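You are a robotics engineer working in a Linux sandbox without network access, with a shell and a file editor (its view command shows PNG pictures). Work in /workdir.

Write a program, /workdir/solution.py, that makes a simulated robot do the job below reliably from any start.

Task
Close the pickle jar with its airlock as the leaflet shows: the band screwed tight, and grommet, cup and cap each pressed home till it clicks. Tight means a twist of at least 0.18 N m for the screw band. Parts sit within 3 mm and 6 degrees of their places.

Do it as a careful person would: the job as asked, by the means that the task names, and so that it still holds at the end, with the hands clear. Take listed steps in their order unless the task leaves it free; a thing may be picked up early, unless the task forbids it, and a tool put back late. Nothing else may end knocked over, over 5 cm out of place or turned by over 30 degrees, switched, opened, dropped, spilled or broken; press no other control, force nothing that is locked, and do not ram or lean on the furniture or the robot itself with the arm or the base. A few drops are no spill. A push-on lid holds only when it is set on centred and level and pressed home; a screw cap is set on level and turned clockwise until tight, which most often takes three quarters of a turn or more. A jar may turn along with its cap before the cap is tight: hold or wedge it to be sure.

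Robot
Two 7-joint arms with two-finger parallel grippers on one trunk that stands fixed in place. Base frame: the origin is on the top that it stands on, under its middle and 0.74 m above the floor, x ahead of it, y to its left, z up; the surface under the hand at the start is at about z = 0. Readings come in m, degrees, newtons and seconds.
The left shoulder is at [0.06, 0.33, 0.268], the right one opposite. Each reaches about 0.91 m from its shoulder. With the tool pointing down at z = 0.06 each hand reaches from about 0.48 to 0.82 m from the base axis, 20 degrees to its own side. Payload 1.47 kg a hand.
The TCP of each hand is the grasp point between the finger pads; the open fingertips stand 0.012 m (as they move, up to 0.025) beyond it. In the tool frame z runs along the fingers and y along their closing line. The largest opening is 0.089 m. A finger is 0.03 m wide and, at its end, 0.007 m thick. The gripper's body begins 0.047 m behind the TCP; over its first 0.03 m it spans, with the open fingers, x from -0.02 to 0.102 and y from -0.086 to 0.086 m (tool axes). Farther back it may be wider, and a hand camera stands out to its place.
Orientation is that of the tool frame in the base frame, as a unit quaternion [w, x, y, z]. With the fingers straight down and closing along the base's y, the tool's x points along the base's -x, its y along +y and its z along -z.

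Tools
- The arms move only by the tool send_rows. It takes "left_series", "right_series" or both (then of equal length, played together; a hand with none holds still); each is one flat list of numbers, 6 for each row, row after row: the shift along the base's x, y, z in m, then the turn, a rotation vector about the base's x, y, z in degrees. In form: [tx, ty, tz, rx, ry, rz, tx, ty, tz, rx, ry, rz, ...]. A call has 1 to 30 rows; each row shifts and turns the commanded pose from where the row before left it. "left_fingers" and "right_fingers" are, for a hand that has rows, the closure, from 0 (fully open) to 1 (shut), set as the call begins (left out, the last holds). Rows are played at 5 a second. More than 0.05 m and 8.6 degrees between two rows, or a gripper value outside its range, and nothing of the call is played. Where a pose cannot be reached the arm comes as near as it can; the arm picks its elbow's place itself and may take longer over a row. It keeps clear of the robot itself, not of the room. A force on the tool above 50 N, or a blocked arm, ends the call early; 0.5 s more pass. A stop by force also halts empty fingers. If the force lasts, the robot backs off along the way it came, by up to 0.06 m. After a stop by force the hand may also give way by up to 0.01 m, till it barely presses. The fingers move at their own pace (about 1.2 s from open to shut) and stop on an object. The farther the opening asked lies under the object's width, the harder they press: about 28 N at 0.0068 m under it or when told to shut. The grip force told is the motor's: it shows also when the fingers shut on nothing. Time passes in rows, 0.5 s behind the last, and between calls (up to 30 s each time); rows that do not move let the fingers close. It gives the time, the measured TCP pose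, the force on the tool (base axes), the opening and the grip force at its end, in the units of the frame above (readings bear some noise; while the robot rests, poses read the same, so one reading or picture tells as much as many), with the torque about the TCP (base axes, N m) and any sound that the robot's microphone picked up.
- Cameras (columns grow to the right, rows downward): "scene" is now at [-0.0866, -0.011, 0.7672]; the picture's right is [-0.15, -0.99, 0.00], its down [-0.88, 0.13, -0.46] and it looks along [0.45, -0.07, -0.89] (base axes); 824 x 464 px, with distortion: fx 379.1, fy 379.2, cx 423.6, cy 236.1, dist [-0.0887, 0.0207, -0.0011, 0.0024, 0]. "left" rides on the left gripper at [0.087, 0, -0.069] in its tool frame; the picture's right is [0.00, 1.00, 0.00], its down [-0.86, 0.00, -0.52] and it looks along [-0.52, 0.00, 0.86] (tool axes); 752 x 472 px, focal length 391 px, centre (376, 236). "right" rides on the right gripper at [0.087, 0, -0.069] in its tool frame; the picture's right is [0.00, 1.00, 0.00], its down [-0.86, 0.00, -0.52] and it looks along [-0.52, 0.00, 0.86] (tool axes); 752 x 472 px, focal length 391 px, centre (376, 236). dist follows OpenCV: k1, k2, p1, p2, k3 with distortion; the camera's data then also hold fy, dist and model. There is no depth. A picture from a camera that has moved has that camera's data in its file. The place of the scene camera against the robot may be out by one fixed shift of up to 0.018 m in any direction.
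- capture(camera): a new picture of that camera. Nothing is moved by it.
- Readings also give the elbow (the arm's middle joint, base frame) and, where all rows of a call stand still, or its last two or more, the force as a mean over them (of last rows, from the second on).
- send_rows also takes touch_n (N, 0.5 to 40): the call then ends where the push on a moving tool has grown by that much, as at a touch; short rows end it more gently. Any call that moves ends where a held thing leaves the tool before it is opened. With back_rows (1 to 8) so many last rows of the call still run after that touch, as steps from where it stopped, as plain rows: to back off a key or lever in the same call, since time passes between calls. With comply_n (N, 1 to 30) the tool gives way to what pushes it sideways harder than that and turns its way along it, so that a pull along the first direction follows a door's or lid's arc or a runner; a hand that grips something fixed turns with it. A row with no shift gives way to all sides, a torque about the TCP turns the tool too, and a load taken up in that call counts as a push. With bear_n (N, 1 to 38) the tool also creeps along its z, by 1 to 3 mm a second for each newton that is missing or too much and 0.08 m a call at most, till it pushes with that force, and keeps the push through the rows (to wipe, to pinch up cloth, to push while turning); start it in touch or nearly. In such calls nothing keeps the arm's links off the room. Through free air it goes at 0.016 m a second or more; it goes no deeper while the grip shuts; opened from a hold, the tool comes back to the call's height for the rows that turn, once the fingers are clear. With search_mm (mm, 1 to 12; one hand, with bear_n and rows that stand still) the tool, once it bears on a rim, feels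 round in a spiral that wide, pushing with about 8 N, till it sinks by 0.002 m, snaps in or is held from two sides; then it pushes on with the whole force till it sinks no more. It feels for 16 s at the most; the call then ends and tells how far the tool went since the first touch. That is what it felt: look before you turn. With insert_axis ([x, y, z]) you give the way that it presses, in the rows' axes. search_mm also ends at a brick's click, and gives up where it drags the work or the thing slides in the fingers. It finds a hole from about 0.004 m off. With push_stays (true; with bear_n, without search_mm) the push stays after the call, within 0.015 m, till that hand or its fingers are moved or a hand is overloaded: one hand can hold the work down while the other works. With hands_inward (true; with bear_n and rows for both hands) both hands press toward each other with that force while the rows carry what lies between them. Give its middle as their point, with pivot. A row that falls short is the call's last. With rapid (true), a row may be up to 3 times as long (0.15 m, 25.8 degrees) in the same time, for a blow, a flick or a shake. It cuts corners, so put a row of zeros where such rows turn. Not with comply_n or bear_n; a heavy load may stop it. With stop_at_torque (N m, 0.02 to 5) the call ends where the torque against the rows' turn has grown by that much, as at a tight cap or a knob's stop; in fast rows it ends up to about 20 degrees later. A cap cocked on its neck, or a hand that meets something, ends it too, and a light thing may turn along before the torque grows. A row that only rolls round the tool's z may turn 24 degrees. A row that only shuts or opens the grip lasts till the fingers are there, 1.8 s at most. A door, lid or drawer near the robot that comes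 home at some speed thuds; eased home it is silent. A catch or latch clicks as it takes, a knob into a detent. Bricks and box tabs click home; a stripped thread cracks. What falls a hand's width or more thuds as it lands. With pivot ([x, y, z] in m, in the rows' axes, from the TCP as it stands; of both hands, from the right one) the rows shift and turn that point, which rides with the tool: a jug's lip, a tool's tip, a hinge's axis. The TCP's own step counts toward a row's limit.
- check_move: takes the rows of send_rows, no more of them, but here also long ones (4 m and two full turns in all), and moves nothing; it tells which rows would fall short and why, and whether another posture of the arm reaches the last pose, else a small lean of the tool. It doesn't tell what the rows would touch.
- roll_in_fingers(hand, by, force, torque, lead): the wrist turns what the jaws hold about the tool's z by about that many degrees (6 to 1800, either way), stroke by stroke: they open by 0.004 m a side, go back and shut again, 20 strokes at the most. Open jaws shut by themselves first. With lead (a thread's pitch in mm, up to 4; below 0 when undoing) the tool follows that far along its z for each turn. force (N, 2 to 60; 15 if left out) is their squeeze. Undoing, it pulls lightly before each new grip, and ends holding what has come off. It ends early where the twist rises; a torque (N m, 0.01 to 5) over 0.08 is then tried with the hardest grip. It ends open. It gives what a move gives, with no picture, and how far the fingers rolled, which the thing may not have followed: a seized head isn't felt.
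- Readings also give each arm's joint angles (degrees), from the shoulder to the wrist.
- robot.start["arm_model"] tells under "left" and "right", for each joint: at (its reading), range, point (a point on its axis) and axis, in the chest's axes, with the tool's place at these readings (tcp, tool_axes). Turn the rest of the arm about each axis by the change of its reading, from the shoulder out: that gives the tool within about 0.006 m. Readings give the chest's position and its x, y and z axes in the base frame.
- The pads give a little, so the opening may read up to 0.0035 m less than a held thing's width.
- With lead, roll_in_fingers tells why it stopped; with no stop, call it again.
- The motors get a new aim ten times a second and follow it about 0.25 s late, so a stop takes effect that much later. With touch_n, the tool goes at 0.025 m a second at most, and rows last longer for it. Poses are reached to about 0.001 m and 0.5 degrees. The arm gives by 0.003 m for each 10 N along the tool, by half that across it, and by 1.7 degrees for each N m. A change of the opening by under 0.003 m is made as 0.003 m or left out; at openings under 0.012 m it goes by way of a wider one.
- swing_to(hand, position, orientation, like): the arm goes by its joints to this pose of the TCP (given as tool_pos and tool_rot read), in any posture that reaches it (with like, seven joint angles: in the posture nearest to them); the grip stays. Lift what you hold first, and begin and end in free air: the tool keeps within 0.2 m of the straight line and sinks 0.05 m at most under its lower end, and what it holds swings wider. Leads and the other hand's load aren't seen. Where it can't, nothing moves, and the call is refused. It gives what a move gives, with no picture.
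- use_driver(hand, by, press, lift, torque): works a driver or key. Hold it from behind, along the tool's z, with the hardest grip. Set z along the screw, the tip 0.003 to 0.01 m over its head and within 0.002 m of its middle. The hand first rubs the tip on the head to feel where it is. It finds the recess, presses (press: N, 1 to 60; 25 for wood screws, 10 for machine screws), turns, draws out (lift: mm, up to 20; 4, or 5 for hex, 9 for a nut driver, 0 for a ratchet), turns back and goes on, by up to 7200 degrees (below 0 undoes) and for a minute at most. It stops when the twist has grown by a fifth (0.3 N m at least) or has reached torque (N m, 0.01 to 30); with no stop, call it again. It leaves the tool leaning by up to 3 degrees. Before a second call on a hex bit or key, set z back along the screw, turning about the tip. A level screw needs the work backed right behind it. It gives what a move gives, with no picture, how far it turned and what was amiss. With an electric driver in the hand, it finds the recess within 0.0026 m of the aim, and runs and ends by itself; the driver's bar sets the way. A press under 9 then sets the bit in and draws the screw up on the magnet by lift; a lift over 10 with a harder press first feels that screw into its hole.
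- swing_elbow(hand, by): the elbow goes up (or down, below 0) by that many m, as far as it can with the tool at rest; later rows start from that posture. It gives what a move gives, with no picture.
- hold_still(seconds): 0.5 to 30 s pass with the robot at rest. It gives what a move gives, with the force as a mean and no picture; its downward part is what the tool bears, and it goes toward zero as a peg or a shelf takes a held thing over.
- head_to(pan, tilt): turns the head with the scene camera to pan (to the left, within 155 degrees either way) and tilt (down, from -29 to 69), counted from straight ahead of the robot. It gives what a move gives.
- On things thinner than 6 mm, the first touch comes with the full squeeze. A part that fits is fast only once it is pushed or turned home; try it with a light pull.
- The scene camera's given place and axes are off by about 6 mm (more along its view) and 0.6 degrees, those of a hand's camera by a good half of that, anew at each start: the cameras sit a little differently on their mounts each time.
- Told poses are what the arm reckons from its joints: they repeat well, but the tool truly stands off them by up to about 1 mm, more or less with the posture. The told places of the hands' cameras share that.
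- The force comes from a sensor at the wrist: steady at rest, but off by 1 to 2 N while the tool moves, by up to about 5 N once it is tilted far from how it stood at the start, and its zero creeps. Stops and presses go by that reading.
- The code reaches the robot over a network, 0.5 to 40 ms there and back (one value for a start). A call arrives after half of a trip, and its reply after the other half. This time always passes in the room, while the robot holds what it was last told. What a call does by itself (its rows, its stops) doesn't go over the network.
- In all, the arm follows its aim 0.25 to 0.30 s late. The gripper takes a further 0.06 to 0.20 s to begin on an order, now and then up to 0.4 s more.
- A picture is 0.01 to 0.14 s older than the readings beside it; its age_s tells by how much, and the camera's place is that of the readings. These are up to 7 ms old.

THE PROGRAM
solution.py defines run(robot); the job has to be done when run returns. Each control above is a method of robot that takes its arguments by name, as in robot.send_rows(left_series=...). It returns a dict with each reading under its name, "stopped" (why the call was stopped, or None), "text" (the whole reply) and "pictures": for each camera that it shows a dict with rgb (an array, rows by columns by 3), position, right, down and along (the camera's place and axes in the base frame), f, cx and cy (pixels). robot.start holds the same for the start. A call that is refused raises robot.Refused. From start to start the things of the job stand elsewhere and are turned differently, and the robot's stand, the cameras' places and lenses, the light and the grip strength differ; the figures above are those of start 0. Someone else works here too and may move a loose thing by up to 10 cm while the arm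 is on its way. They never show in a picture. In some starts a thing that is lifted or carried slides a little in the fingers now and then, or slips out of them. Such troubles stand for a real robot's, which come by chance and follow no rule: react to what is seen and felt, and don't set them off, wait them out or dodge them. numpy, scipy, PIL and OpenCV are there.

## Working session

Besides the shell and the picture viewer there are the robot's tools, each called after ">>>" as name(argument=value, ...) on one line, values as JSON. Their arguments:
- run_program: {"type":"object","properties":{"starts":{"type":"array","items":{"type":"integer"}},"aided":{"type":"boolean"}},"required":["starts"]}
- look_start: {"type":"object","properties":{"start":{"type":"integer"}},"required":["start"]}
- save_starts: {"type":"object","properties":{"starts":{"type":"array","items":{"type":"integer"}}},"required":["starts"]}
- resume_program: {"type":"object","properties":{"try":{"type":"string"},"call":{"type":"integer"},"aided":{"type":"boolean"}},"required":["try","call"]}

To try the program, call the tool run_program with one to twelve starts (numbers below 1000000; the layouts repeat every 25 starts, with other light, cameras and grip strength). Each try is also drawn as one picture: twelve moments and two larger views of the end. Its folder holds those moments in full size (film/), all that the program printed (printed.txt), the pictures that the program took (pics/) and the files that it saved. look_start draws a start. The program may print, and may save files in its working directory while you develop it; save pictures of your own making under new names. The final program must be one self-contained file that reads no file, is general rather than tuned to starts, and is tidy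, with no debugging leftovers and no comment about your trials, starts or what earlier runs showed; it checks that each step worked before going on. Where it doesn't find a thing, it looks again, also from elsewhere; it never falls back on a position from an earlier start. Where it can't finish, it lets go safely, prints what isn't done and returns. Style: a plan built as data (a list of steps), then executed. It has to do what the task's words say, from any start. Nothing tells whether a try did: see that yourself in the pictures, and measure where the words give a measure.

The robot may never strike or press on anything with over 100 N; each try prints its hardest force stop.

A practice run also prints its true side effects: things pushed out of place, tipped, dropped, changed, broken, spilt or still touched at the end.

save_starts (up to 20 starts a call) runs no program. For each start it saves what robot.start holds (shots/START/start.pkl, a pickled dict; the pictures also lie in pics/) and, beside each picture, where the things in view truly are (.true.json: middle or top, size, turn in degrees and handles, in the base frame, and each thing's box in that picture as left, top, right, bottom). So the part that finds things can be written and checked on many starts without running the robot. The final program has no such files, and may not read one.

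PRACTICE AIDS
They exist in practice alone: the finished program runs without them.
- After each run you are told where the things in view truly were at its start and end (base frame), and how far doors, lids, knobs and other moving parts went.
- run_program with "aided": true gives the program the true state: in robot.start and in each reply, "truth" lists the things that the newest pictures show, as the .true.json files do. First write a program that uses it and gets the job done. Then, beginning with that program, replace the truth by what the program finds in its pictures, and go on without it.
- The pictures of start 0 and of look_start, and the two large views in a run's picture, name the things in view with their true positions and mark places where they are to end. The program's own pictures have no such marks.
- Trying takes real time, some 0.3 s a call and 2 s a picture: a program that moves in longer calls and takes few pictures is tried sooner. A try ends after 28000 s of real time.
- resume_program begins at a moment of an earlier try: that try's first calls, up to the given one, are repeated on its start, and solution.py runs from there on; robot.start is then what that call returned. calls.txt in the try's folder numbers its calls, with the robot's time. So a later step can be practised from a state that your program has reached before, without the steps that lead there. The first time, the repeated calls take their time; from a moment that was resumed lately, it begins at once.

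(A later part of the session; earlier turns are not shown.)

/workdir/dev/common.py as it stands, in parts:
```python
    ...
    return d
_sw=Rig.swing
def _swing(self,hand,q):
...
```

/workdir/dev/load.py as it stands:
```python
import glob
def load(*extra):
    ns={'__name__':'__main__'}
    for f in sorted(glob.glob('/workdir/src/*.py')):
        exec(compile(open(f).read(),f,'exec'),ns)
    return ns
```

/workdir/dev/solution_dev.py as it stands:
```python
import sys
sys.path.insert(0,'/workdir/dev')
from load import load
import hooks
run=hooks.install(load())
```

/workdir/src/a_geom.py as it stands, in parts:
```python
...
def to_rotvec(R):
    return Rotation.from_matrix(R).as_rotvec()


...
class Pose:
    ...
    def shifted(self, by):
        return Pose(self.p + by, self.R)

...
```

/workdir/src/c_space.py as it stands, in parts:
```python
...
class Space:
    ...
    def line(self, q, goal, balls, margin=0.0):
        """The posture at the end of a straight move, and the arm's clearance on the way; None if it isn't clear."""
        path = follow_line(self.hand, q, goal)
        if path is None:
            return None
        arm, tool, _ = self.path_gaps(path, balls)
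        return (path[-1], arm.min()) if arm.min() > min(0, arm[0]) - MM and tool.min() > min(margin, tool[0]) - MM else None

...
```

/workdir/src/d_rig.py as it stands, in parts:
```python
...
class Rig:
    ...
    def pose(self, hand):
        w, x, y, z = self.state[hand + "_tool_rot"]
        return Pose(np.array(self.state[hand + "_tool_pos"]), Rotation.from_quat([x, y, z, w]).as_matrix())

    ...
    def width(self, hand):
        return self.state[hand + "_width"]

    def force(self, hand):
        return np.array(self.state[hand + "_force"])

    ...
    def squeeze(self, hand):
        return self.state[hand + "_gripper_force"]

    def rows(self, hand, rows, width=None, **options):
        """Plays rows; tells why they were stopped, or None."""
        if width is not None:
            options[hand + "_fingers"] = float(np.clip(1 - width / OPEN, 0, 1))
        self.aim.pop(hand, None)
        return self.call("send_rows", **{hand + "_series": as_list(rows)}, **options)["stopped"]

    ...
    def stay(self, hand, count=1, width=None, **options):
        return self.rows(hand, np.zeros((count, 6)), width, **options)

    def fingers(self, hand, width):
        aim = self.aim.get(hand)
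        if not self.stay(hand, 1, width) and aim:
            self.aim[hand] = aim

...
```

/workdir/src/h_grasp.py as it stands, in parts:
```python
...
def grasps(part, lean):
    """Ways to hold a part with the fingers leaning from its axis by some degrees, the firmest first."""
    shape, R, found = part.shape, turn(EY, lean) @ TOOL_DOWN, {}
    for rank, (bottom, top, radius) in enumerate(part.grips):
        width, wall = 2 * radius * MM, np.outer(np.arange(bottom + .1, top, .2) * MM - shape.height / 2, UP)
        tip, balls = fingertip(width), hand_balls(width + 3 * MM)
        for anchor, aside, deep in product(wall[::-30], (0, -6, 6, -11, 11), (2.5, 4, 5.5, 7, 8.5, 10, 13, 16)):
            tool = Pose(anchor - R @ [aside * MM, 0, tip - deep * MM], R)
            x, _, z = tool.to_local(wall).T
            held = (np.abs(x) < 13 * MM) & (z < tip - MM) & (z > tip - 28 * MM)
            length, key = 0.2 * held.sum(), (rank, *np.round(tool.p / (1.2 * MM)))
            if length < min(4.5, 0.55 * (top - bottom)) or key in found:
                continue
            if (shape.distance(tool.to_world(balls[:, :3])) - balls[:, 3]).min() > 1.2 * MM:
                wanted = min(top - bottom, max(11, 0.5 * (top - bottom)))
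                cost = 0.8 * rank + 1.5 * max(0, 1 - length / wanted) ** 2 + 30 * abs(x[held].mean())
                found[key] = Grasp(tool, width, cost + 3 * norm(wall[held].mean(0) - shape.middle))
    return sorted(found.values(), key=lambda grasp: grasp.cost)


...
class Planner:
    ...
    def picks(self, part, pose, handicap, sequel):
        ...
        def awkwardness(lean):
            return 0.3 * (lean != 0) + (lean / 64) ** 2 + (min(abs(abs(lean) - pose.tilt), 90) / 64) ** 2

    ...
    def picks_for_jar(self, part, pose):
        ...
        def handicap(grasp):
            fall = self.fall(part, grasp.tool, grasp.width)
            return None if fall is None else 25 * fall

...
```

```bash
cd /workdir/dev; sed -i 's/return 0.3 \* (lean != 0)/return 1.5 * (lean != 0)/; s/wanted = min(top - bottom, max(11, 0.5 \* (top - bottom)))/wanted = min(top - bottom, max(9, 0.33 * (top - bottom)))/; s/else 25 \* fall/else 30 * fall/; s/1.5 \* max(0, 1 - length \/ wanted) \*\* 2/2 * max(0, 1 - length \/ wanted)/' ../src/h_grasp.py
export OMP_NUM_THREADS=1; python3 t_plan.py 0 18 v; (python3 t_plan.py 1 2 > ../tmp/p1.txt 2>&1 &  python3 t_plan.py 2 2 > ../tmp/p0.txt 2>&1; wait); cat ../tmp/p1.txt ../tmp/p0.txt | cut -c1-170
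```

```text
025_start26 [169.1 104.3  -0. ] True
  guard tilt 0 n76 3s left cost 2.8 lean -30 at [-8.2  0.  23.7] g0.1 w 0.012 open 0.030 fall 9.0 q [ 22. -32.  -1. 154.   3.  88.   5.]
  seal tilt 0 n58 2s left cost 3.7 lean 0 at [ 0.   0.  24.1] g0.7 w 0.048 open 0.066 fall 2.8 q [ 86. -69. -62. 170. 121. -74.  32.]
  lid tilt 0 n72 2s left cost 2.8 lean 0 at [ 0.   0.  25.1] g0.3 w 0.026 open 0.044 fall 0.0 q [ 61. -61. -65. 163. 122. -69.  -1.]
  band tilt 0 n24 1s left cost 0.7 lean 0 at [ 0.   0.  18.5] g0.0 w 0.055 open 0.073 fall 0.0 q [-51. -45.   1. 163.   1.  62.  -5.]
  grommet tilt 0 n42 1s left cost 0.9 lean 0 at [ 0.   0.  24.8] g0.3 w 0.023 open 0.041 fall 0.0 q [ 64. -10.   3. 137.   1.  54.   7.]
  cup tilt 90 n2 1s left cost 3.3 lean -60 at [-14.8   0.   30.4] g0.0 w 0.038 open 0.056 fall 0.0 q [  42.   23.    7.   97.   16.   84. -146.]
  bell tilt 0 n43 2s left cost 1.3 lean 0 at [ 0.   0.  28.5] g0.0 w 0.021 open 0.039 fall 19.0 q [ 76.  14.   1. 106.  -0.  60. 122.]
  cap tilt 24 n57 3s right cost 3.1 lean -15 at [ 5.6 -0.  20.8] g0.3 w 0.044 open 0.062 fall 0.0 q [-47. -50.   2. 168.  21.  96.   8.]
025_start29 [ 272.4 -146.3   -0.1] True
  guard tilt 30 n41 4s right cost 2.9 lean -30 at [-8.2  0.  23.7] g0.1 w 0.012 open 0.030 fall 9.0 q [ 74. -23.  -6. 148.  -3.  55.  73.]
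  cup tilt 90 n2 0s right cost 3.3 lean -45 at [-13.1   0.   35. ] g0.1 w 0.038 open 0.056 fall 0.0 q [ 13.  -8.   2. 141. -29.  84. 149.]
025_start36 [ 231.7 -161.8    0. ] True
  guard tilt 29 n37 3s right cost 2.9 lean -30 at [-8.2  0.  23.7] g0.1 w 0.012 open 0.030 fall 9.0 q [ 60. -21.   9. 145.   1.  63.  54.]
  seal tilt 22 n34 1s right cost 1.6 lean 0 at [ 0.   0.  24.1] g0.7 w 0.048 open 0.066 fall 2.8 q [ 44.  -1.   1. 127.  16.  70.  23.]
  cup tilt 90 n3 1s right cost 3.6 lean -75 at [-19.5   0.   14.9] g0.0 w 0.038 open 0.056 fall 0.0 q [ -27.  -18.   28.  141.    2.   75. -153.]
025_start43 [ 242.7 -155.2   -0.1] True
  cup tilt 90 n3 1s right cost 3.3 lean 60 at [14.8  0.  30.4] g0.0 w 0.038 open 0.056 fall 0.0 q [ -6.  -7.   6. 134.  -2.  83.  -5.]
   bell NO PICK [ 0.2 -0.3  0. ] 89.99357168877363 8.780684232711792
026_start53 [ 324.7 -194.8   -0. ] True
  cup tilt 90 n1 0s right cost 3.3 lean -45 at [-13.1   0.   35. ] g0.1 w 0.038 open 0.056 fall 0.0 q [ -59.   -6.   30.  135.   17.   94. -166.]
  cap tilt 25 n14 0s right cost 1.4 lean 0 at [ 0.   0.  21.6] g0.7 w 0.044 open 0.062 fall 0.0 q [-67.  -2.   3. 129.  11.  76.  22.]
026_start58 [ 292.2 -151.1   -0. ] True
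  cup tilt 90 n2 1s right cost 3.2 lean 60 at [14.4  0.  19.1] g0.0 w 0.038 open 0.056 fall 0.0 q [ -9. -13.   8. 140.  -5.  82. -12.]
026_start62 [ 314.9 -154.9   -0. ] True
  guard tilt 28 n24 1s left cost 1.3 lean 0 at [ 0.   0.  24.4] g0.0 w 0.012 open 0.030 fall 15.0 q [ 44.  16.   4. 107.  20.  77. 100.]
  seal tilt 25 n65 3s left cost 3.1 lean -30 at [ 0.1  0.  25.6] g0.4 w 0.048 open 0.066 fall 0.0 q [ 60. -16.   8. 143.   8.  55.  63.]
  cup tilt 90 n6 2s right cost 4.0 lean -75 at [-19.3   0.   15.7] g0.0 w 0.038 open 0.056 fall 0.0 q [-45. -45.  27. 162.  44.  67. -63.]
  cap tilt 21 n24 1s right cost 1.0 lean 0 at [ 0.   0.  20.1] g0.3 w 0.044 open 0.062 fall 0.0 q [-64. -14.   0. 140.   9.  72.   6.]
026_start66 [155.7  -2.7   0. ] True
  seal tilt 0 n96 3s right cost 3.6 lean -15 at [ 5.4  0.  26.3] g1.0 w 0.048 open 0.066 fall 0.0 q [66. 22.  3. 99. 16. 58. 91.]
  cup tilt 90 n2 3s right cost 4.3 lean -75 at [-19.3   0.    3.7] g0.1 w 0.038 open 0.056 fall 0.0 q [ 62. -35.   3. 155. -10.  70. 135.]
  bell tilt 0 n27 4s right cost 3.8 lean 0 at [ 0.   0.  28.5] g0.0 w 0.021 open 0.039 fall 19.0 q [103. -60. -49. 171. 134. -66. -70.]
  cap tilt 0 n44 3s right cost 3.7 lean -30 at [-3.7  0.  23.7] g1.1 w 0.044 open 0.062 fall 0.0 q [-17. -41.   1. 159.   0.  91.  -1.]
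026_start71 [ 276.8 -112.3   -0. ] True
  guard tilt 26 n9 2s left cost 2.8 lean -30 at [-8.2  0.  23.7] g0.1 w 0.012 open 0.030 fall 9.0 q [ 57.  -9.  -0. 135.  10.  55. 128.]
  cup tilt 90 n2 1s right cost 3.5 lean 60 at [14.8  0.  30.4] g0.0 w 0.038 open 0.056 fall 0.0 q [ -9. -12.   5. 139.  -0.  83.  -3.]
   bell NO PICK [ 0.2 -0.2  0. ] 90.00937304492163 9.430602788925171
026_start74 [ 205.5 -217.4   -0. ] True
  cup tilt 90 n8 3s right cost 4.2 lean -90 at [-18.5  -0.    8.9] g0.0 w 0.038 open 0.056 fall 0.0 q [ -1. -40.   3. 159.  -8.  73.  56.]
025_start34 [ 233.5 -171.    -0. ] True
  cup tilt 75 n16 4s right cost 3.9 lean -75 at [-18.    0.   14.5] g0.0 w 0.038 open 0.056 fall 0.0 q [ 19. -45.  -2. 163. -16.  68.  26.]
025_start39 [ 238.4 -165.3   -0. ] True
  guard tilt 20 n28 3s right cost 3.0 lean -30 at [-5.2  0.  24.6] g0.2 w 0.012 open 0.030 fall 8.0 q [ 76. -27.  -7. 151.   7.  60.  65.]
   grommet NO PICK [ 0.3 -0.3  0. ] 66.18117432414459 0.611375093460083
  cup tilt 90 n4 2s right cost 3.6 lean -45 at [-12.1   0.   16. ] g0.1 w 0.038 open 0.056 fall 0.0 q [ -56.  -43.    4.  169.   40.   84. -137.]
  cap tilt 23 n24 1s right cost 1.1 lean 0 at [ 0.   0.  20.1] g0.3 w 0.044 open 0.062 fall 0.0 q [-66. -16.  -6. 142.   6.  76.   1.]
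026_start52 [ 227.  -162.8   -0. ] True
  cup tilt 90 n1 1s right cost 3.6 lean -60 at [-14.8   0.   30.4] g0.0 w 0.038 open 0.056 fall 0.0 q [  -3.   -7.    2.  135.   19.   77. -150.]
026_start56 [ 286.9 -143.5   -0.1] True
  cup tilt 90 n4 1s right cost 3.3 lean -60 at [-14.8   0.   18.4] g0.0 w 0.038 open 0.056 fall 0.0 q [ -25.  -39.    2.  159.   19.   85. -149.]
   bell NO PICK [ 0.2 -0.2  0. ] 90.0131005024353 8.785622835159302
  cap tilt 19 n24 1s right cost 1.0 lean 0 at [ 0.   0.  18.6] g0.0 w 0.044 open 0.062 fall 0.0 q [-85. -43.  12. 164.  30.  64.  56.]
026_start60 [ 286.4 -198.8   -0. ] True
  cup tilt 90 n3 1s right cost 3.4 lean -60 at [-14.8   0.   30.4] g0.0 w 0.038 open 0.056 fall 0.0 q [ -62.  -41.    5.  164.   33.   71. -123.]
026_start65 [192.6 101.8  -0. ] True
  seal tilt 0 n20 1s left cost 4.8 lean 0 at [ 0.   0.  24.1] g0.7 w 0.048 open 0.066 fall 2.8 q [ 89. -62. -42. 169. 141. -70. -69.]
  cup tilt 90 n20 3s left cost 3.8 lean -60 at [-16.1  -0.    7.2] g0.1 w 0.038 open 0.056 fall 0.0 q [ 73.   6.   3. 124. -41.  47.  99.]
   bell NO PICK [ 0.2 -0.2  0. ] 89.99406957427207 9.514111518859863
026_start69 [ 284.5 -137.1   -0. ] True
  seal tilt 20 n4 1s right cost 2.1 lean 0 at [11.   0.  24.1] g1.0 w 0.048 open 0.066 fall 2.8 q [ 55.  -5.  -1. 132.  17.  66.  46.]
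  grommet tilt 11 n23 1s right cost 2.0 lean 0 at [-11.    0.   24.8] g0.6 w 0.023 open 0.033 fall 0.0 q [ 21. -46.   1. 163.  -3.  74.  27.]
  cup tilt 90 n1 0s right cost 3.4 lean -45 at [-13.1   0.   35. ] g0.1 w 0.038 open 0.056 fall 0.0 q [ -61.   -8.   33.  138.   17.   92. -167.]
026_start73 [ 286.7 -155.2   -0. ] True
  guard tilt 25 n8 2s right cost 2.8 lean -30 at [-8.2  0.  23.7] g0.1 w 0.012 open 0.030 fall 9.0 q [ 38.   3.   3. 122.   9.  80. -36.]
  seal tilt 23 n34 3s right cost 2.8 lean -30 at [ 0.8  0.  24.3] g0.4 w 0.048 open 0.066 fall 0.0 q [ 62. -17.   5. 144.   9.  56.  62.]
  cup tilt 90 n2 1s right cost 3.3 lean 45 at [12.1  0.  16. ] g0.1 w 0.038 open 0.056 fall 0.0 q [-19. -20.   5. 149.  11.  95.  10.]
```

>>> run_program(starts=[0], aided=true)

```text
start 0: the program ran to its end; ended at 1105 s after 623 calls; force stops 13, the hardest at 50 N; side effects: none; picture: runs/028_start0/film.png
truly, at the start (base frame, m): pickle jar middle [0.244, -0.091, 0.07], turned -93.0 degrees; pickle guard middle [0.195, 0.051, 0.021], turned -165.0 degrees; rubber seal middle [0.224, 0.114, 0.014], turned -84.0 degrees; airlock lid middle [0.216, 0.193, 0.019], turned -84.0 degrees; screw band middle [0.208, 0.275, 0.019], turned -84.0 degrees; rubber grommet middle [0.175, -0.224, 0.019], turned -173.0 degrees; airlock cup middle [0.263, -0.328, 0.019], turned -28.0 degrees; vented cap middle [0.264, -0.434, 0.007], turned 2.0 degrees; airlock leaflet middle [0.494, -0.074, 0.133], turned -104.0 degrees; lid board middle [0.22, 0.153, 0.005], turned -84.0 degrees; airlock board middle [0.182, -0.355, 0.012], turned -90.0 degrees
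truly, at the end (base frame, m): pickle jar middle [0.295, -0.121, 0.07], turned 169.0 degrees; pickle guard middle [0.295, -0.122, 0.127], turned 53.0 degrees; airlock lid middle [0.295, -0.121, 0.148], turned 147.0 degrees; floating bell middle [0.182, -0.39, 0.026], turned -90.0 degrees; screw band middle [0.295, -0.121, 0.139], turned -177.0 degrees; rubber grommet middle [0.175, -0.224, 0.019], turned -173.0 degrees; airlock cup middle [0.263, -0.328, 0.019], turned -28.0 degrees; vented cap middle [0.264, -0.434, 0.007], turned 2.0 degrees
truly, parts that move: vacuum jar lid turns from 0 (shut) to 100 (open) degrees: 0 at the start, 0 to 0 on the way, 0 at the end
  
[594|1061]    rows {'bear_n': 25, 'stop_at_torque': 0.38} p [ 297.  -123.4  135.1] F [0.7, 0.7, 1.1] Mz 0.08 w 0.054  e tool passed its limit at 50 N (the readings are from after the stop)
stroke True 9.135964157566184 0.07 0.020100000000000007 stopped in row 2 (left hand): the torque grew by the amount asked; the commanded pose is now the measured one
[598|1070]    rows {'bear_n': 5, 'stop_at_torque': 0.12} p [ 297.2 -123.2  135.1] F [0.8, -1.1, 0.5] Mz -0.47 w 0.0543  stopped in row 2 (left hand): the torque grew by the amount asked
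stroke False 0.9772615209866744 -0.49 -0.0002999999999999947 stopped in row 2 (left hand): the torque grew by the amount asked; the commanded pose is now the measured one
[602|1076]    rows {'bear_n': 25} p [ 298.3 -123.9  135.2] F [-0.2, -0.3, 0.8] Mz 0.12 w 0.0543  e tool passed its limit at 50 N (the readings are from after the stop)
[603|1078]    rows {'bear_n': 25, 'stop_at_torque': 0.38} p [ 299.  -123.8  135.2] F [1.2, -0.7, 0.5] Mz -0.12 w 0.0543  stopped in row 3 (left hand): the torque grew by the amount asked
stroke True 0.6147893906483605 -0.13999999999999999 -9.999999999998899e-05 stopped in row 2 (left hand): the torque grew by the amount asked; the commanded pose is now the measured one
[607|1085]    rows {'bear_n': 5, 'stop_at_torque': 0.12} p [ 298.1 -123.4  135.2] F [0.7, -0.6, 0.1] Mz -0.33 w 0.054  stopped in row 2 (left hand): the torque grew by the amount asked
stroke False 0.7237366492523752 -0.34 -9.999999999998899e-05 stopped in row 2 (left hand): the torque grew by the amount asked; the commanded pose is now the measured one
[611|1091]    rows {'bear_n': 25} p [ 300.4 -124.5  135.3] F [0.6, -1.4, 0.0] Mz 0.02 w 0.0535  e tool passed its limit at 50 N (the readings are from after the stop)
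[612|1093]    rows {'bear_n': 25, 'stop_at_torque': 0.38} p [ 300.5 -124.5  135.3] F [1.1, -0.5, 0.9] Mz -0.11 w 0.0535  stopped in row 3 (left hand): the torque grew by the amount asked
stroke True 359.0558828230586 -0.12 -0.00010000000000001674 stopped in row 2 (left hand): the torque grew by the amount asked; the commanded pose is now the measured one
[613|1095]    refused send_rows row 1 steps farther than a row can; nothing moved
Setback while trying to screw the band tight: row 1 steps farther than a row can; nothing moved
Not done: screw the band tight; set the grommet on; press the grommet home; set the cup on; press the cup home; set the bell on; set the cap on; press the cap home; look the airlock over
```

```bash
cd /workdir; head -95 runs/028_start0/printed.txt | cut -c1-215
```

```text
[0|0] == survey cpu 0
[16|33] survey jar [244.4 -91.2] sure True err [ 0.4 -0.2] yaw -93.0 [] 3 {'left': 0.93, 'right': 0.95}
[20|46] locate_jar jar [244.4 -91.1] sure True err [ 0.4 -0.1] yaw -93.0
[20|46] == mount guard cpu 10
[25|56] LOCATE guard [195.4  51.5  20.5] err [ 0.4  0.5 -0.5] tilt 0/0
[25|56]  picks 44 1s right cost 0.8 lean 0 at [ 0.   0.  24.4] w 0.012 open 0.030 q [  48.  -10.   22.  135.    5.   54. -158.]
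[29|64]  hover err [ 0.6  0.8 -0.5] tilt 0/0 sup 0.59 n 187
[31|71]  felt, left 0.5
[34|74]  hold True err [ 0.9  0.4 -0.9] tilt 0/0 in tool [-0.8 -0.  24.4] sup 0.52 n 174 slid 0.56
[40|82]  see None True err [ 0.1 -0.3 57.5] tilt 0/0 off [ 0.   0.  -0.8] sup 0.81 n 714 tower sup 0.81 n 713
[42|83]  hold True err [ 0.7  0.8 -1.2] tilt 0/0 in tool [-0.9  0.  24.6] sup 0.57 n 176 slid 0.59
[44|88]  felt, left 0.9
[50|94]  see guard True err [ 0.7  0.2 -0.1] tilt 0/0 off [-0.7 -0.6 -0.2] sup 0.63 n 322 tower sup 0.69 n 672
[50|94] == mount seal cpu 14
[57|104] LOCATE seal [224.2 113.8  13.8] err [ 0.2 -0.2 -0.2] tilt 0/0
[57|104]  picks 48 1s right cost 1.2 lean 0 at [ 0.   0.  24.1] w 0.048 open 0.066 q [ 70.   4.  -0. 122.   0.  54.  10.]
[61|113]  hover err [ 0.1 -0.5 -0.2] tilt 0/0 sup 0.82 n 231
[63|120]  felt, left 0.1
[66|124]  hold True err [-0.1  0.  -0.2] tilt 0/0 in tool [ 0.2 -0.  24.7] sup 0.51 n 252 slid 0.52
[72|131]  see None True err [ 0.  -0.1 57.7] tilt 0/0 off [ 0.   0.  -0.6] sup 0.77 n 610 tower sup 0.60 n 883
[74|133]  hold True err [-0.6  0.  -0.6] tilt 0/0 in tool [ 0.2 -0.1 24.7] sup 0.56 n 254 slid 0.57
[76|137]  felt, left 1.9
[82|143]  see seal True err [-0.6  0.  -0.2] tilt 0/0 off [ 0.4  0.1 -0.2] sup 0.69 n 582 tower sup 0.30 n 899
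[82|143] == mount lid cpu 19
[92|159] locate_jar jar [244.9 -91. ] sure True err [ 0.9 -0. ] yaw -93.0
[92|159] LOCATE lid [216.1 193.1  18.9] err [ 0.1  0.1 -0.1] tilt 0/0
[92|159]  picks 47 1s right cost 0.8 lean 0 at [ 0.   0.  25.1] w 0.026 open 0.044 q [  63.   17.   11.  104.   -4.   60. -164.]
[97|168]  hover err [ 0.   0.4 -0.1] tilt 0/0 sup 0.70 n 281
[99|175]  felt, left 0.6
[102|179]  hold True err [-0.5 -0.2  0.1] tilt 0/0 in tool [-0.3  0.  24.6] sup 0.43 n 227 slid 0.47
[108|186]  see seal True err [-0.2 -0.  -0.5] tilt 1/0 off [-0.1 -0.  -0.5] sup 0.74 n 573 tower sup 0.61 n 974
[110|187]  hold True err [ 0.7 -0.  -0.9] tilt 0/0 in tool [-0.5 -0.  25.1] sup 0.60 n 222 slid 0.61
[112|189]    rows {'touch_n': 3.5} p [244.3 -90.5 172.3] F [-0.2, -0.2, 0.8] Mz 0.0 w 0.0255  12 (right hand): the force on the tool changed by as much as was asked
[113|192]    rows {'touch_n': 3.5} p [244.3 -90.5 172.4] F [-0.3, -0.2, 0.6] Mz 0.0 w 0.0255   2 (right hand): the force on the tool changed by as much as was asked
[114|194]  felt, left 1.9
[120|199]  see lid True err [-0.1  0.1 -0.4] tilt 0/0 off [ 0.   0.1 -0.4] sup 0.73 n 648 tower sup 0.34 n 993
[120|199] == mount band cpu 24
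[129|215] locate_jar jar [245.1 -91.1] sure True err [ 1.1 -0.1] yaw -93.0
[129|215] LOCATE band [207.8 274.7  18.4] err [-0.2 -0.3 -0.6] tilt 0/0
[129|215]  picks 104 3s left cost 2.9 lean 0 at [ 0.   0.  18.5] w 0.055 open 0.073 q [115. -67. -62. 169. 121. -72. -30.]
Setback while trying to set the band on: the right arm finds no way to its rest
[135|229] == mount band cpu 30
[142|241] LOCATE band [207.6 274.6  18.4] err [-0.4 -0.4 -0.6] tilt 0/0
[142|241]  picks 104 4s left cost 2.9 lean -15 at [-4.6  0.  19.4] w 0.055 open 0.073 q [ 20. -51.  -1. 164.   0.  82.   4.]
Setback while trying to set the band on: the right arm finds no way to its rest
[148|258] == mount band cpu 36
[158|274] locate_jar jar [244.8 -91.2] sure True err [ 0.8 -0.2] yaw -93.0
[158|274] LOCATE band [207.5 274.7  18.4] err [-0.5 -0.3 -0.6] tilt 0/0
[158|274]  picks 103 3s left cost 2.9 lean 0 at [ 0.   0.  18.5] w 0.055 open 0.073 q [115. -67. -62. 169. 121. -72. -30.]
Setback while trying to set the band on: the right arm finds no way to its rest
[164|289] == mount band cpu 41
[175|309] locate_jar jar [244.8 -91. ] sure True err [0.8 0. ] yaw -93.0
[175|309] LOCATE band [207.5 274.8  18.4] err [-0.5 -0.2 -0.6] tilt 0/0
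[175|309]  picks 103 3s left cost 2.9 lean 0 at [ 0.   0.  18.5] w 0.055 open 0.073 q [115. -67. -62. 169. 121. -72. -30.]
Setback while trying to set the band on: the right arm finds no way to its rest
[181|323] == mount band cpu 47
[188|332] LOCATE band [207.7 274.8  18.4] err [-0.3 -0.2 -0.6] tilt 0/0
[188|332]  picks 103 3s left cost 2.9 lean 0 at [ 0.   0.  18.5] w 0.055 open 0.073 q [115. -67. -62. 169. 121. -72. -30.]
Setback while trying to set the band on: the right arm finds no way to its rest
[194|349] == mount band cpu 53
[204|363] locate_jar jar [244.9 -91. ] sure True err [ 0.9 -0. ] yaw -93.0
[204|363] LOCATE band [207.8 274.6  18.4] err [-0.2 -0.4 -0.6] tilt 0/0
[204|363]  picks 103 4s left cost 2.9 lean 0 at [ 0.   0.  18.5] w 0.055 open 0.073 q [115. -67. -62. 169. 121. -72. -30.]
Setback while trying to set the band on: the right arm finds no way to its rest
[210|379] == mount band cpu 59
[217|389] LOCATE band [207.5 274.9  18.5] err [-0.5 -0.1 -0.5] tilt 0/0
[217|389]  picks 103 4s left cost 2.9 lean -15 at [-4.6  0.  19.4] w 0.055 open 0.073 q [ 20. -51.  -1. 164.   0.  82.   4.]
Setback while trying to set the band on: the right arm finds no way to its rest
[224|408] == mount band cpu 65
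[235|424] locate_jar jar [244.9 -90.9] sure True err [0.9 0.1] yaw -93.0
[235|424] LOCATE band [207.8 274.4  18.4] err [-0.2 -0.6 -0.6] tilt 0/0
[235|424]  picks 104 4s left cost 2.9 lean 0 at [ 0.   0.  18.5] w 0.055 open 0.073 q [115. -67. -62. 169. 121. -72. -30.]
[247|445]  hover err [-0.2 -0.7 -0.6] tilt 0/0 sup 0.73 n 261
[249|452]  felt, left 0.3
[252|456]  hold True err [-0.6 -0.6 -0.2] tilt 1/0 in tool [ 0.1 -0.1 18.2] sup 0.64 n 383 slid 0.68
[254|459]    refused swing_to it found no way there; nothing moved
[254|459]    refused swing_to it found no way there; nothing moved
[262|468]  see lid True err [0.5 0.  0.3] tilt 0/0 off [-0.1 -0.1  0.3] sup 0.78 n 695 tower sup 0.66 n 909
[264|469]  hold True err [ 0.9 -0.   0.3] tilt 0/1 in tool [ 0.  -0.  18.3] sup 0.65 n 387 slid 0.65
[266|470]    rows {'touch_n': 3.5} p [245.1 -91.  164. ] F [0.4, -0.8, 0.1] Mz 0.0 w 0.0549   17 (left hand): the force on the tool changed by as much as was asked
[267|474]    rows {'touch_n': 3.5} p [245.1 -91.  164. ] F [0.3, -0.5, 0.2] Mz -0.01 w 0.0549  w 3 (left hand): the force on the tool changed by as much as was asked
[268|475]    rows {'touch_n': 5} p [245.1 -91.  164. ] F [0.2, -0.6, 0.3] Mz -0.01 w 0.0549  w 3 (left hand): the force on the tool changed by as much as was asked
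[268|477]  felt, left 2.3
[274|482]  see band True err [ 0.8 -0.5 -0.4] tilt 1/0 off [-0.7 -0.6 -0.4] sup 0.69 n 653 tower sup 0.45 n 888
[274|482] == screw band cpu 73
[281|494] locate_jar jar [244.9 -91.3] sure True err [ 0.9 -0.3] yaw -93.0
[287|500]  see band True err [ 0.7 -0.9 -0.4] tilt 1/0 off [-0.2 -0.4 -0.5] sup 0.71 n 666 tower sup 0.61 n 1073
[289|507]  felt, left 0.5
[291|509]    rows {'bear_n': 5, 'stop_at_torque': 0.12} p [244.5 -91.  159.7] F [-0.4, 4.3, 4.9] Mz 0.03 w 0.0549  
stroke False 170.02642984807846 0.019999999999999997 0.0013999999999999846 None
[295|522]    rows {'bear_n': 5, 'stop_at_torque': 0.12} p [244.8 -91.2 156. ] F [-1.4, 4.0, 5.1] Mz -0.01 w 0.0543  
stroke False 170.18795531665978 -0.02 0.001700000000000007 None
[299|535]    rows {'bear_n': 5, 'stop_at_torque': 0.12} p [244.6 -91.4 152.3] F [-0.8, 5.2, 5.4] Mz 0.03 w 0.0549  
stroke False 170.27441404640516 0.03 0.001799999999999996 None
[303|548]    rows {'bear_n': 5, 'stop_at_torque': 0.12} p [244.3 -92.3 150.4] F [-0.3, -1.4, -0.2] Mz -0.05 w 0.054  stopped in row 8 (left hand): the torque grew by the amount asked
```

```bash
cd /workdir; sed -n 96,135p runs/028_start0/printed.txt | cut -c1-200; sed -n 288,312p runs/028_start0/calls.txt | cut -c1-200; cat runs/021_start0*/printed.txt runs/022_start0*/printed.txt | grep -i "roll\|band" | cut -c1-420
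```

```text
stroke False 33.51121987648793 -0.05 0.0002999999999999947 stopped in row 8 (left hand): the torque grew by the amount asked; the commanded pose is now the measured one
[307|556]    rows {'bear_n': 25} p [245.  -94.6 144.1] F [-2.8, 4.3, 17.9] Mz 0.04 w 0.0549  
[308|558]    rows {'bear_n': 25, 'stop_at_torque': 0.38} p [244.2 -95.6 135.1] F [-0.3, -1.4, 0.1] Mz -0.01 w 0.0543  e tool passed its limit at 50 N (the readings are from after the stop)
stroke True 4.948556177013698 -0.02 0.015899999999999997 stopped in row 8 (left hand): the torque grew by the amount asked; the commanded pose is now the measured one
[312|566]    rows {'bear_n': 5, 'stop_at_torque': 0.12} p [244.2 -95.9 136.1] F [0.5, -0.5, 0.5] Mz -0.11 w 0.0543  stopped in row 2 (left hand): the torque grew by the amount asked
stroke False 1.2173100883862806 -0.13 -0.0014000000000000123 stopped in row 2 (left hand): the torque grew by the amount asked; the commanded pose is now the measured one
[316|572]    rows {'bear_n': 25} p [243.8 -97.4 135. ] F [2.7, -3.1, -0.2] Mz -0.07 w 0.0543  e tool passed its limit at 50 N (the readings are from after the stop)
[317|574]    rows {'bear_n': 25, 'stop_at_torque': 0.38} p [243.6 -98.4 135.3] F [-0.7, -0.9, 0.2] Mz 0.03 w 0.0543  e tool passed its limit at 50 N (the readings are from after the stop)
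stroke True 2.027539199111506 0.019999999999999997 0.0007000000000000062 stopped in row 2 (left hand): the torque grew by the amount asked; the commanded pose is now the measured one
[321|581]    rows {'bear_n': 5, 'stop_at_torque': 0.12} p [243.7 -98.3 135.4] F [0.3, 0.0, 0.5] Mz -0.31 w 0.054  stopped in row 2 (left hand): the torque grew by the amount asked
stroke False 1.4573187641476522 -0.32 -0.00020000000000000573 stopped in row 2 (left hand): the torque grew by the amount asked; the commanded pose is now the measured one
[325|588]    rows {'bear_n': 25} p [244.  -99.6 135.4] F [1.6, -4.2, -0.2] Mz 0.16 w 0.054  e tool passed its limit at 50 N (the readings are from after the stop)
[326|589]    rows {'bear_n': 25, 'stop_at_torque': 0.38} p [244.1 -99.7 135.4] F [1.3, -0.9, 0.8] Mz 0.0 w 0.054  stopped in row 3 (left hand): the torque grew by the amount asked
stroke True 0.07945953393735121 -0.01 -9.999999999998899e-05 stopped in row 2 (left hand): the torque grew by the amount asked; the commanded pose is now the measured one
[330|596]    rows {'bear_n': 5, 'stop_at_torque': 0.12} p [244.2 -99.3 135.4] F [0.5, 0.8, 0.5] Mz -0.23 w 0.0535  stopped in row 2 (left hand): the torque grew by the amount asked
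stroke False 0.5688323714265398 -0.24000000000000002 -9.999999999998899e-05 stopped in row 2 (left hand): the torque grew by the amount asked; the commanded pose is now the measured one
[334|603]    rows {'bear_n': 25} p [ 244.1 -100.1  135.2] F [-3.0, 12.6, 26.1] Mz -0.13 w 0.0535  
[335|604]    rows {'bear_n': 25, 'stop_at_torque': 0.38} p [ 244.1 -100.1  135.2] F [1.2, -0.1, 1.3] Mz -0.08 w 0.0535  stopped in row 3 (left hand): the torque grew by the amount asked
stroke True 0.1622796606381097 -0.08 -9.999999999998899e-05 stopped in row 2 (left hand): the torque grew by the amount asked; the commanded pose is now the measured one
[339|612]    rows {'bear_n': 5, 'stop_at_torque': 0.12} p [ 243.9 -100.   135.2] F [-0.4, 0.7, 2.0] Mz -0.16 w 0.0535  stopped in row 2 (left hand): the torque grew by the amount asked
stroke False 1.1341380459447326 -0.18 -9.999999999998899e-05 stopped in row 2 (left hand): the torque grew by the amount asked; the commanded pose is now the measured one
[343|618]    rows {'bear_n': 25} p [ 244.  -102.2  135.2] F [2.0, 3.8, 17.7] Mz -0.14 w 0.0535  
[344|620]    rows {'bear_n': 25, 'stop_at_torque': 0.38} p [ 243.4 -104.5  135.2] F [0.2, -1.3, 15.2] Mz 0.16 w 0.0535  stopped in row 4 (left hand): the torque grew by the amount asked
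stroke True 2.35133949808322 0.15 -9.999999999998899e-05 stopped in row 2 (left hand): the torque grew by the amount asked; the commanded pose is now the measured one
[348|628]    rows {'bear_n': 5, 'stop_at_torque': 0.12} p [ 243.5 -104.1  135. ] F [-0.9, 1.1, 1.2] Mz -0.27 w 0.0535  stopped in row 2 (left hand): the torque grew by the amount asked
stroke False 0.6482902019781311 -0.28 -0.00010000000000001674 stopped in row 2 (left hand): the torque grew by the amount asked; the commanded pose is now the measured one
[352|634]    rows {'bear_n': 25} p [ 243.5 -107.1  135.4] F [-1.8, 1.7, 16.8] Mz 0.22 w 0.0535  
[353|636]    rows {'bear_n': 25, 'stop_at_torque': 0.38} p [ 241.3 -108.7  135.2] F [-1.8, 1.2, 1.7] Mz -0.1 w 0.054  e tool passed its limit at 50 N (the readings are from after the stop)
stroke True 6.728021782523537 -0.12000000000000001 0.0 stopped in row 2 (left hand): the torque grew by the amount asked; the commanded pose is now the measured one
[357|645]    rows {'bear_n': 5, 'stop_at_torque': 0.12} p [ 242.2 -109.5  135.2] F [0.5, -0.7, -0.1] Mz -0.23 w 0.0535  stopped in row 2 (left hand): the torque grew by the amount asked
stroke False 1.458642257712254 -0.24000000000000002 -0.0002999999999999947 stopped in row 2 (left hand): the torque grew by the amount asked; the commanded pose is now the measured one
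[361|652]    rows {'bear_n': 25} p [ 242.5 -111.5  135.2] F [0.4, -1.1, 0.1] Mz 0.26 w 0.054  e tool passed its limit at 50 N (the readings are from after the stop)
[362|653]    rows {'bear_n': 25, 'stop_at_torque': 0.38} p [ 241.8 -113.2  135.1] F [-0.3, -1.1, 0.3] Mz 0.03 w 0.0535  e tool passed its limit at 50 N (the readings are from after the stop)
stroke True 2.754845251194492 0.009999999999999998 -9.999999999998899e-05 stopped in row 2 (left hand): the torque grew by the amount asked; the commanded pose is now the measured one
[366|661]    rows {'bear_n': 5, 'stop_at_torque': 0.12} p [ 241.6 -112.   135.2] F [0.6, 1.9, 1.4] Mz -0.32 w 0.0535  stopped in row 2 (left hand): the torque grew by the amount asked
stroke False 0.4054776650512827 -0.33 -0.0003999999999999837 stopped in row 2 (left hand): the torque grew by the amount asked; the commanded pose is now the measured one
[370|667]    rows {'bear_n': 25} p [ 241.8 -115.   135.3] F [-0.2, -1.6, 0.1] Mz -0.08 w 0.0535  e tool passed its limit at 50 N (the readings are from after the stop)
[371|669]    rows {'bear_n': 25, 'stop_at_torque': 0.38} p [ 241.2 -116.2  135.1] F [-0.9, -0.3, 1.6] Mz -0.26 w 0.0535  e tool passed its limit at 50 N (the readings are from after the stop)
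stroke True 1.3770383970508295 -0.27 9.999999999998899e-05 stopped in row 2 (left hand): the torque grew by the amount asked; the commanded pose is now the measured one
[375|676]    rows {'bear_n': 5, 'stop_at_torque': 0.12} p [ 241.5 -116.3  135.2] F [0.1, -0.4, 1.7] Mz -0.47 w 0.0535  stopped in row 2 (left hand): the torque grew by the amount asked
288 501.1 s send_rows
289 506.7 s send_rows
290 508.6 s send_rows
291 515.1 s send_rows
292 516.7 s send_rows
293 519.6 s send_rows
294 521.5 s send_rows
295 528.4 s send_rows
296 530.0 s send_rows
297 532.9 s send_rows
298 534.8 s send_rows
299 542.1 s send_rows
300 543.7 s send_rows
301 546.6 s send_rows
302 548.5 s send_rows
303 550.5 s send_rows
304 551.6 s send_rows
305 554.5 s send_rows
306 556.4 s send_rows
307 557.9 s send_rows
308 559.7 s send_rows
309 560.8 s send_rows
310 563.8 s send_rows
311 565.6 s send_rows
312 566.4 s send_rows
   truth band over [('screw band', [0.242, -0.09, 0.201], 1, -174.0)]
   truth band in [('pickle jar', [0.244, -0.091, 0.07], 0, -93.0), ('screw band', [0.244, -0.091, 0.146], 0, -172.0)]
t=110.0 p=[0.2447, -0.0912, 0.1623] F=[-0.1, -0.1, -0.3] M=[0.02, -0.01, -0.02] w=0.0689 g=0.0 fingers rolled: 180.0 | strokes: 2
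   truth roll0 [('pickle jar', [0.244, -0.091, 0.07], 0, -93.0), ('airlock lid', [0.244, -0.091, 0.148], 0, -85.0), ('screw band', [0.244, -0.091, 0.144], 0, 8.0)]
t=127.2 p=[0.2451, -0.0916, 0.1611] F=[0.3, 0.1, 0.0] M=[-0.02, 0.05, -0.01] w=0.0689 g=0.1 fingers rolled: 180.0 | strokes: 2
   truth roll1 [('pickle jar', [0.244, -0.091, 0.07], 0, -93.0), ('airlock lid', [0.244, -0.091, 0.148], 0, -85.0), ('screw band', [0.244, -0.091, 0.142], 0, -172.0)]
t=144.7 p=[0.245, -0.0913, 0.1596] F=[0.1, -0.4, -0.1] M=[0.06, 0.02, 0.0] w=0.0689 g=0.1 fingers rolled: 180.0 | strokes: 2
   truth roll2 [('pickle jar', [0.244, -0.091, 0.07], 0, -93.0), ('airlock lid', [0.244, -0.091, 0.148], 0, -85.0), ('screw band', [0.244, -0.091, 0.14], 0, 8.0)]
t=157.2 p=[0.2447, -0.0912, 0.16] F=[0.5, -0.2, -0.3] M=[0.04, 0.07, 0.0] w=0.0683 g=0.0 fingers rolled: 1.0 | strokes: 2 | stopped: the twist at the wrist rose to the torque asked for ['stopped', 'text', 'time_s', 'left_tool_pos', 'left_tool_rot', 'left_force', 'left_mean force', 'left_moment', 'left_width', 'left_gripper_force', 'left_joint angles', 'left_elbow', 'right_tool_pos', 'right_tool_rot', 'right_force', '
   truth roll0 [('pickle jar', [0.244, -0.091, 0.07], 0, -95.0), ('airlock lid', [0.243, -0.091, 0.148], 0, -86.0), ('screw band', [0.244, -0.091, 0.139], 0, 0.0)]
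t=187.6 p=[0.245, -0.0908, 0.1589] F=[0.2, -0.5, -0.1] M=[0.09, 0.05, -0.02] w=0.0683 g=0.0 fingers rolled: 32.0 | strokes: 4 | stopped: the twist at the wrist rose to the torque asked for ['stopped', 'text', 'time_s', 'left_tool_pos', 'left_tool_rot', 'left_force', 'left_mean force', 'left_moment', 'left_width', 'left_gripper_force', 'left_joint angles', 'left_elbow', 'right_tool_pos', 'right_tool_rot', 'right_force
   truth roll1 [('pickle jar', [0.244, -0.09, 0.07], 0, -127.0), ('airlock lid', [0.244, -0.089, 0.148], 0, -120.0), ('screw band', [0.244, -0.09, 0.139], 0, -32.0)]
fingers rolled: 32.0
   truth band out [('screw band', [0.244, -0.09, 0.139], 0, -32.0)]
```

View /workdir/runs/028_start0/film.png

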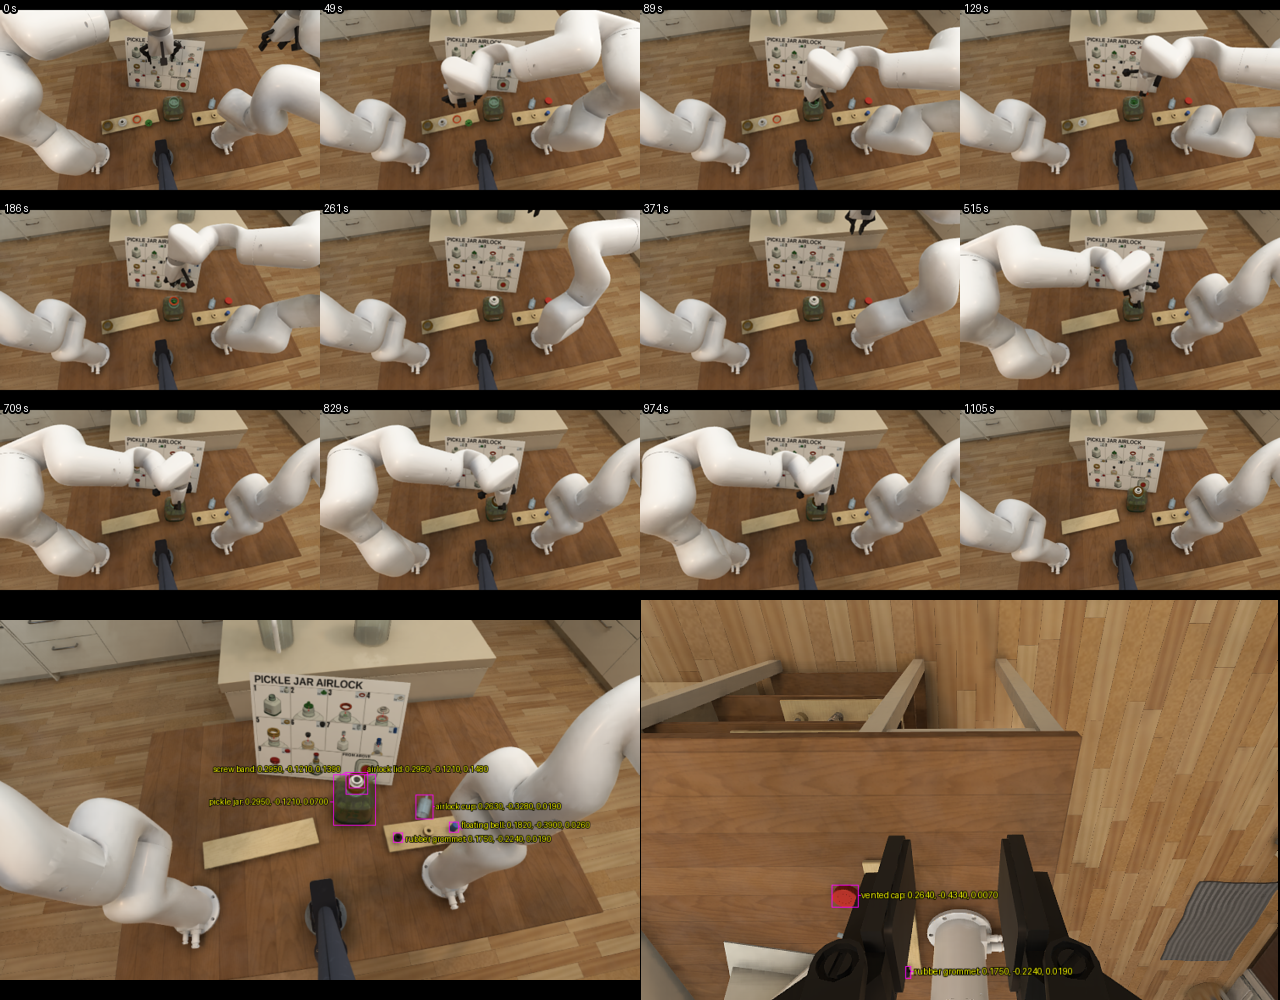

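```bash
cd /workdir
cat > solution.py <<'E'
import sys
sys.path.insert(0,'/workdir/dev')
from common import *
np.set_printoptions(precision=1,suppress=True,linewidth=150)
def run(robot):
    rig=Rig(robot);h='left';home=rig.pose(h)
    def say(t,s=None): print(t,rig.pose(h).p*1000,'ang %.1f'%np.degrees(to_rotvec(rig.pose(h).R@home.R.T)[2]),'F',rig.force(h),'M',rig.state[h+'_moment'],'w',rig.width(h),'g',rig.squeeze(h),(s or '')[:90])
    def tr():
        r=robot.capture(camera=h);print('   truth',[(t['name'][:9],t['centre'],t.get('yaw')) for t in r['truth'] if t['name'] in('pickle jar','screw band')])
    say('start');turned=0
    for k in range(5):
        rig.fingers(h,0);say('grip')
        s=rig.rows(h,[0,0,-.004*170/30/360,0,0,-170/30]*30,stop_at_torque=.12);say('stroke',s)
        a=-np.degrees(to_rotvec(rig.pose(h).R@home.R.T)[2]);turned+=a
        rig.fingers(h,.069);rig.line(h,home.shifted(-turned/360*.004*UP));tr()
        if s: break
    for bear in (0,6,10):
        rig.fingers(h,0);say('grip')
        o=dict(bear_n=bear) if bear else {}
        if bear: say('bear',rig.stay(h,5,**o))
        for k in range(5): say(f'b{bear} turn',rig.rows(h,[0,0,0,0,0,-.75]*2+[0]*6,**o))
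        tr();rig.fingers(h,.069);say('open');rig.line(h,home.shifted(-turned/360*.004*UP))
E
sed -i 's/^_sw=Rig.swing/if 0:\n  pass\n"""/; $ a """' dev/common.py; tail -18 dev/common.py | head -5
```

```text
    for k,t in T.items(): d.truth.setdefault(k,t)
    return d
if 0:
  pass
"""
```

>>> resume_program(try="028_start0", call=289, aided=true)

```text
start 0: the program ran to its end; ended at 593 s after 49 calls; force stops 0; side effects: none; picture: runs/029_start0/film.png
truly, at the start (base frame, m): pickle jar middle [0.244, -0.091, 0.07], turned -93.0 degrees; pickle guard middle [0.195, 0.051, 0.021], turned -165.0 degrees; rubber seal middle [0.224, 0.114, 0.014], turned -84.0 degrees; airlock lid middle [0.216, 0.193, 0.019], turned -84.0 degrees; screw band middle [0.208, 0.275, 0.019], turned -84.0 degrees; rubber grommet middle [0.175, -0.224, 0.019], turned -173.0 degrees; airlock cup middle [0.263, -0.328, 0.019], turned -28.0 degrees; vented cap middle [0.264, -0.434, 0.007], turned 2.0 degrees; airlock leaflet middle [0.494, -0.074, 0.133], turned -104.0 degrees; lid board middle [0.22, 0.153, 0.005], turned -84.0 degrees; airlock board middle [0.182, -0.355, 0.012], turned -90.0 degrees
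truly, at the end (base frame, m): pickle jar middle [0.245, -0.091, 0.07], turned -94.0 degrees; airlock lid middle [0.245, -0.091, 0.148], turned -121.0 degrees; floating bell middle [0.182, -0.39, 0.026], turned -90.0 degrees; screw band middle [0.245, -0.091, 0.139], turned -81.0 degrees; rubber grommet middle [0.175, -0.224, 0.019], turned -173.0 degrees; airlock cup middle [0.263, -0.328, 0.019], turned -28.0 degrees; vented cap middle [0.264, -0.434, 0.007], turned 2.0 degrees; airlock leaflet middle [0.494, -0.074, 0.133], turned -104.0 degrees; lid board middle [0.22, 0.153, 0.005], turned -84.0 degrees; airlock board middle [0.182, -0.355, 0.012], turned -90.0 degrees
truly, parts that move: vacuum jar lid turns from 0 (shut) to 100 (open) degrees: 0 at the start, 0 to 0 on the way, 0 at the end
, 0.07], -94.0), ('screw ban', [0.244, -0.091, 0.14], -72.0)]
grip [244.8 -91.9 156. ] ang -0.2 F [-0.2 -0.4  0.2] M [0.06, -0.01, 0.01] w 0.0549 g 27.6 
b0 turn [244.8 -91.8 156. ] ang -1.5 F [-0.1 -0.8  0.1] M [0.08, 0.0, 0.12] w 0.0549 g 27.5 
b0 turn [244.8 -91.8 156. ] ang -2.9 F [ 0.  -0.5  0.1] M [0.05, 0.04, 0.2] w 0.0549 g 27.4 
b0 turn [244.8 -91.8 156. ] ang -4.1 F [-0.1 -0.8  0.1] M [0.08, 0.01, 0.22] w 0.0549 g 27.5 
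b0 turn [244.8 -91.8 156. ] ang -5.5 F [-0.2 -1.3  0.3] M [0.08, 0.01, 0.4] w 0.0549 g 27.3 
b0 turn [244.8 -91.8 156. ] ang -6.7 F [-0.3 -0.6  0.3] M [0.07, 0.08, 0.5] w 0.0549 g 27.0 
   truth [('pickle ja', [0.244, -0.091, 0.07], -94.0), ('screw ban', [0.244, -0.091, 0.139], -79.0)]
open [244.8 -91.8 155.9] ang -7.8 F [ 0.3 -0.6  0. ] M [0.07, 0.05, 0.01] w 0.0692 g 0.2 
grip [244.7 -91.9 156.1] ang -0.2 F [-2.4  0.4  1.1] M [0.15, 0.05, 0.05] w 0.0543 g 27.3 
bear [244.7 -91.9 156.1] ang -0.1 F [-3.8  3.3  6.8] M [0.12, 0.12, 0.05] w 0.0543 g 27.4 
b6 turn [244.8 -91.8 156.1] ang -0.5 F [-4.4  2.3  4.6] M [0.2, -0.02, 0.46] w 0.0543 g 27.6 
b6 turn [244.8 -92.3 156. ] ang -1.9 F [-3.3  1.8  6.1] M [0.08, 0.13, 0.63] w 0.0543 g 27.4 
b6 turn [244.6 -92.7 155.9] ang -3.2 F [-2.9 -0.3  4.6] M [0.06, 0.1, 0.61] w 0.0549 g 28.2 
b6 turn [244.5 -92.9 155.6] ang -4.9 F [-3.  -0.5  4.8] M [0.1, 0.13, 0.52] w 0.0549 g 27.8 
b6 turn [244.4 -93.1 155.4] ang -6.3 F [-3.1 -0.1  5.1] M [0.15, 0.24, 0.49] w 0.0549 g 27.8 
   truth [('pickle ja', [0.244, -0.091, 0.07], -94.0), ('screw ban', [0.244, -0.091, 0.139], -80.0)]
open [244.4 -93.1 155.4] ang -6.3 F [ 0.  -0.7 -0.2] M [0.12, 0.0, 0.01] w 0.0689 g 0.0 
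grip [245.1 -91.1 152.7] ang -1.2 F [-2.6  0.1  0.5] M [0.16, -0.1, 0.19] w 0.0543 g 27.2 
bear [245.2 -91.1 152.7] ang -1.2 F [-5.   5.6 10.9] M [0.17, 0.15, -0.03] w 0.0543 g 26.9 
b10 turn [245.2 -91.3 152.7] ang -1.7 F [-5.1  3.9 10.3] M [0.27, 0.35, 0.58] w 0.0543 g 27.7 
b10 turn [245.3 -91.5 152.5] ang -2.9 F [-5.7  2.6  9.7] M [0.18, 0.28, 0.62] w 0.0543 g 27.7 
b10 turn [245.1 -92.  152.1] ang -4.6 F [-5.4  2.1  9.7] M [0.15, 0.31, 0.54] w 0.0549 g 27.7 
b10 turn [245.1 -92.3 151.9] ang -6.0 F [-5.7 -0.6  8.4] M [0.15, 0.12, 0.57] w 0.0549 g 27.6 
b10 turn [244.8 -92.3 151.4] ang -8.0 F [-5.7  0.5  8.8] M [0.12, 0.17, 0.46] w 0.0549 g 27.5 
   truth [('pickle ja', [0.245, -0.091, 0.07], -94.0), ('screw ban', [0.245, -0.091, 0.139], -81.0)]
open [244.8 -92.3 151.3] ang -7.9 F [ 0.  -0.4  0.1] M [0.07, 0.01, 0.01] w 0.0689 g 0.0
```

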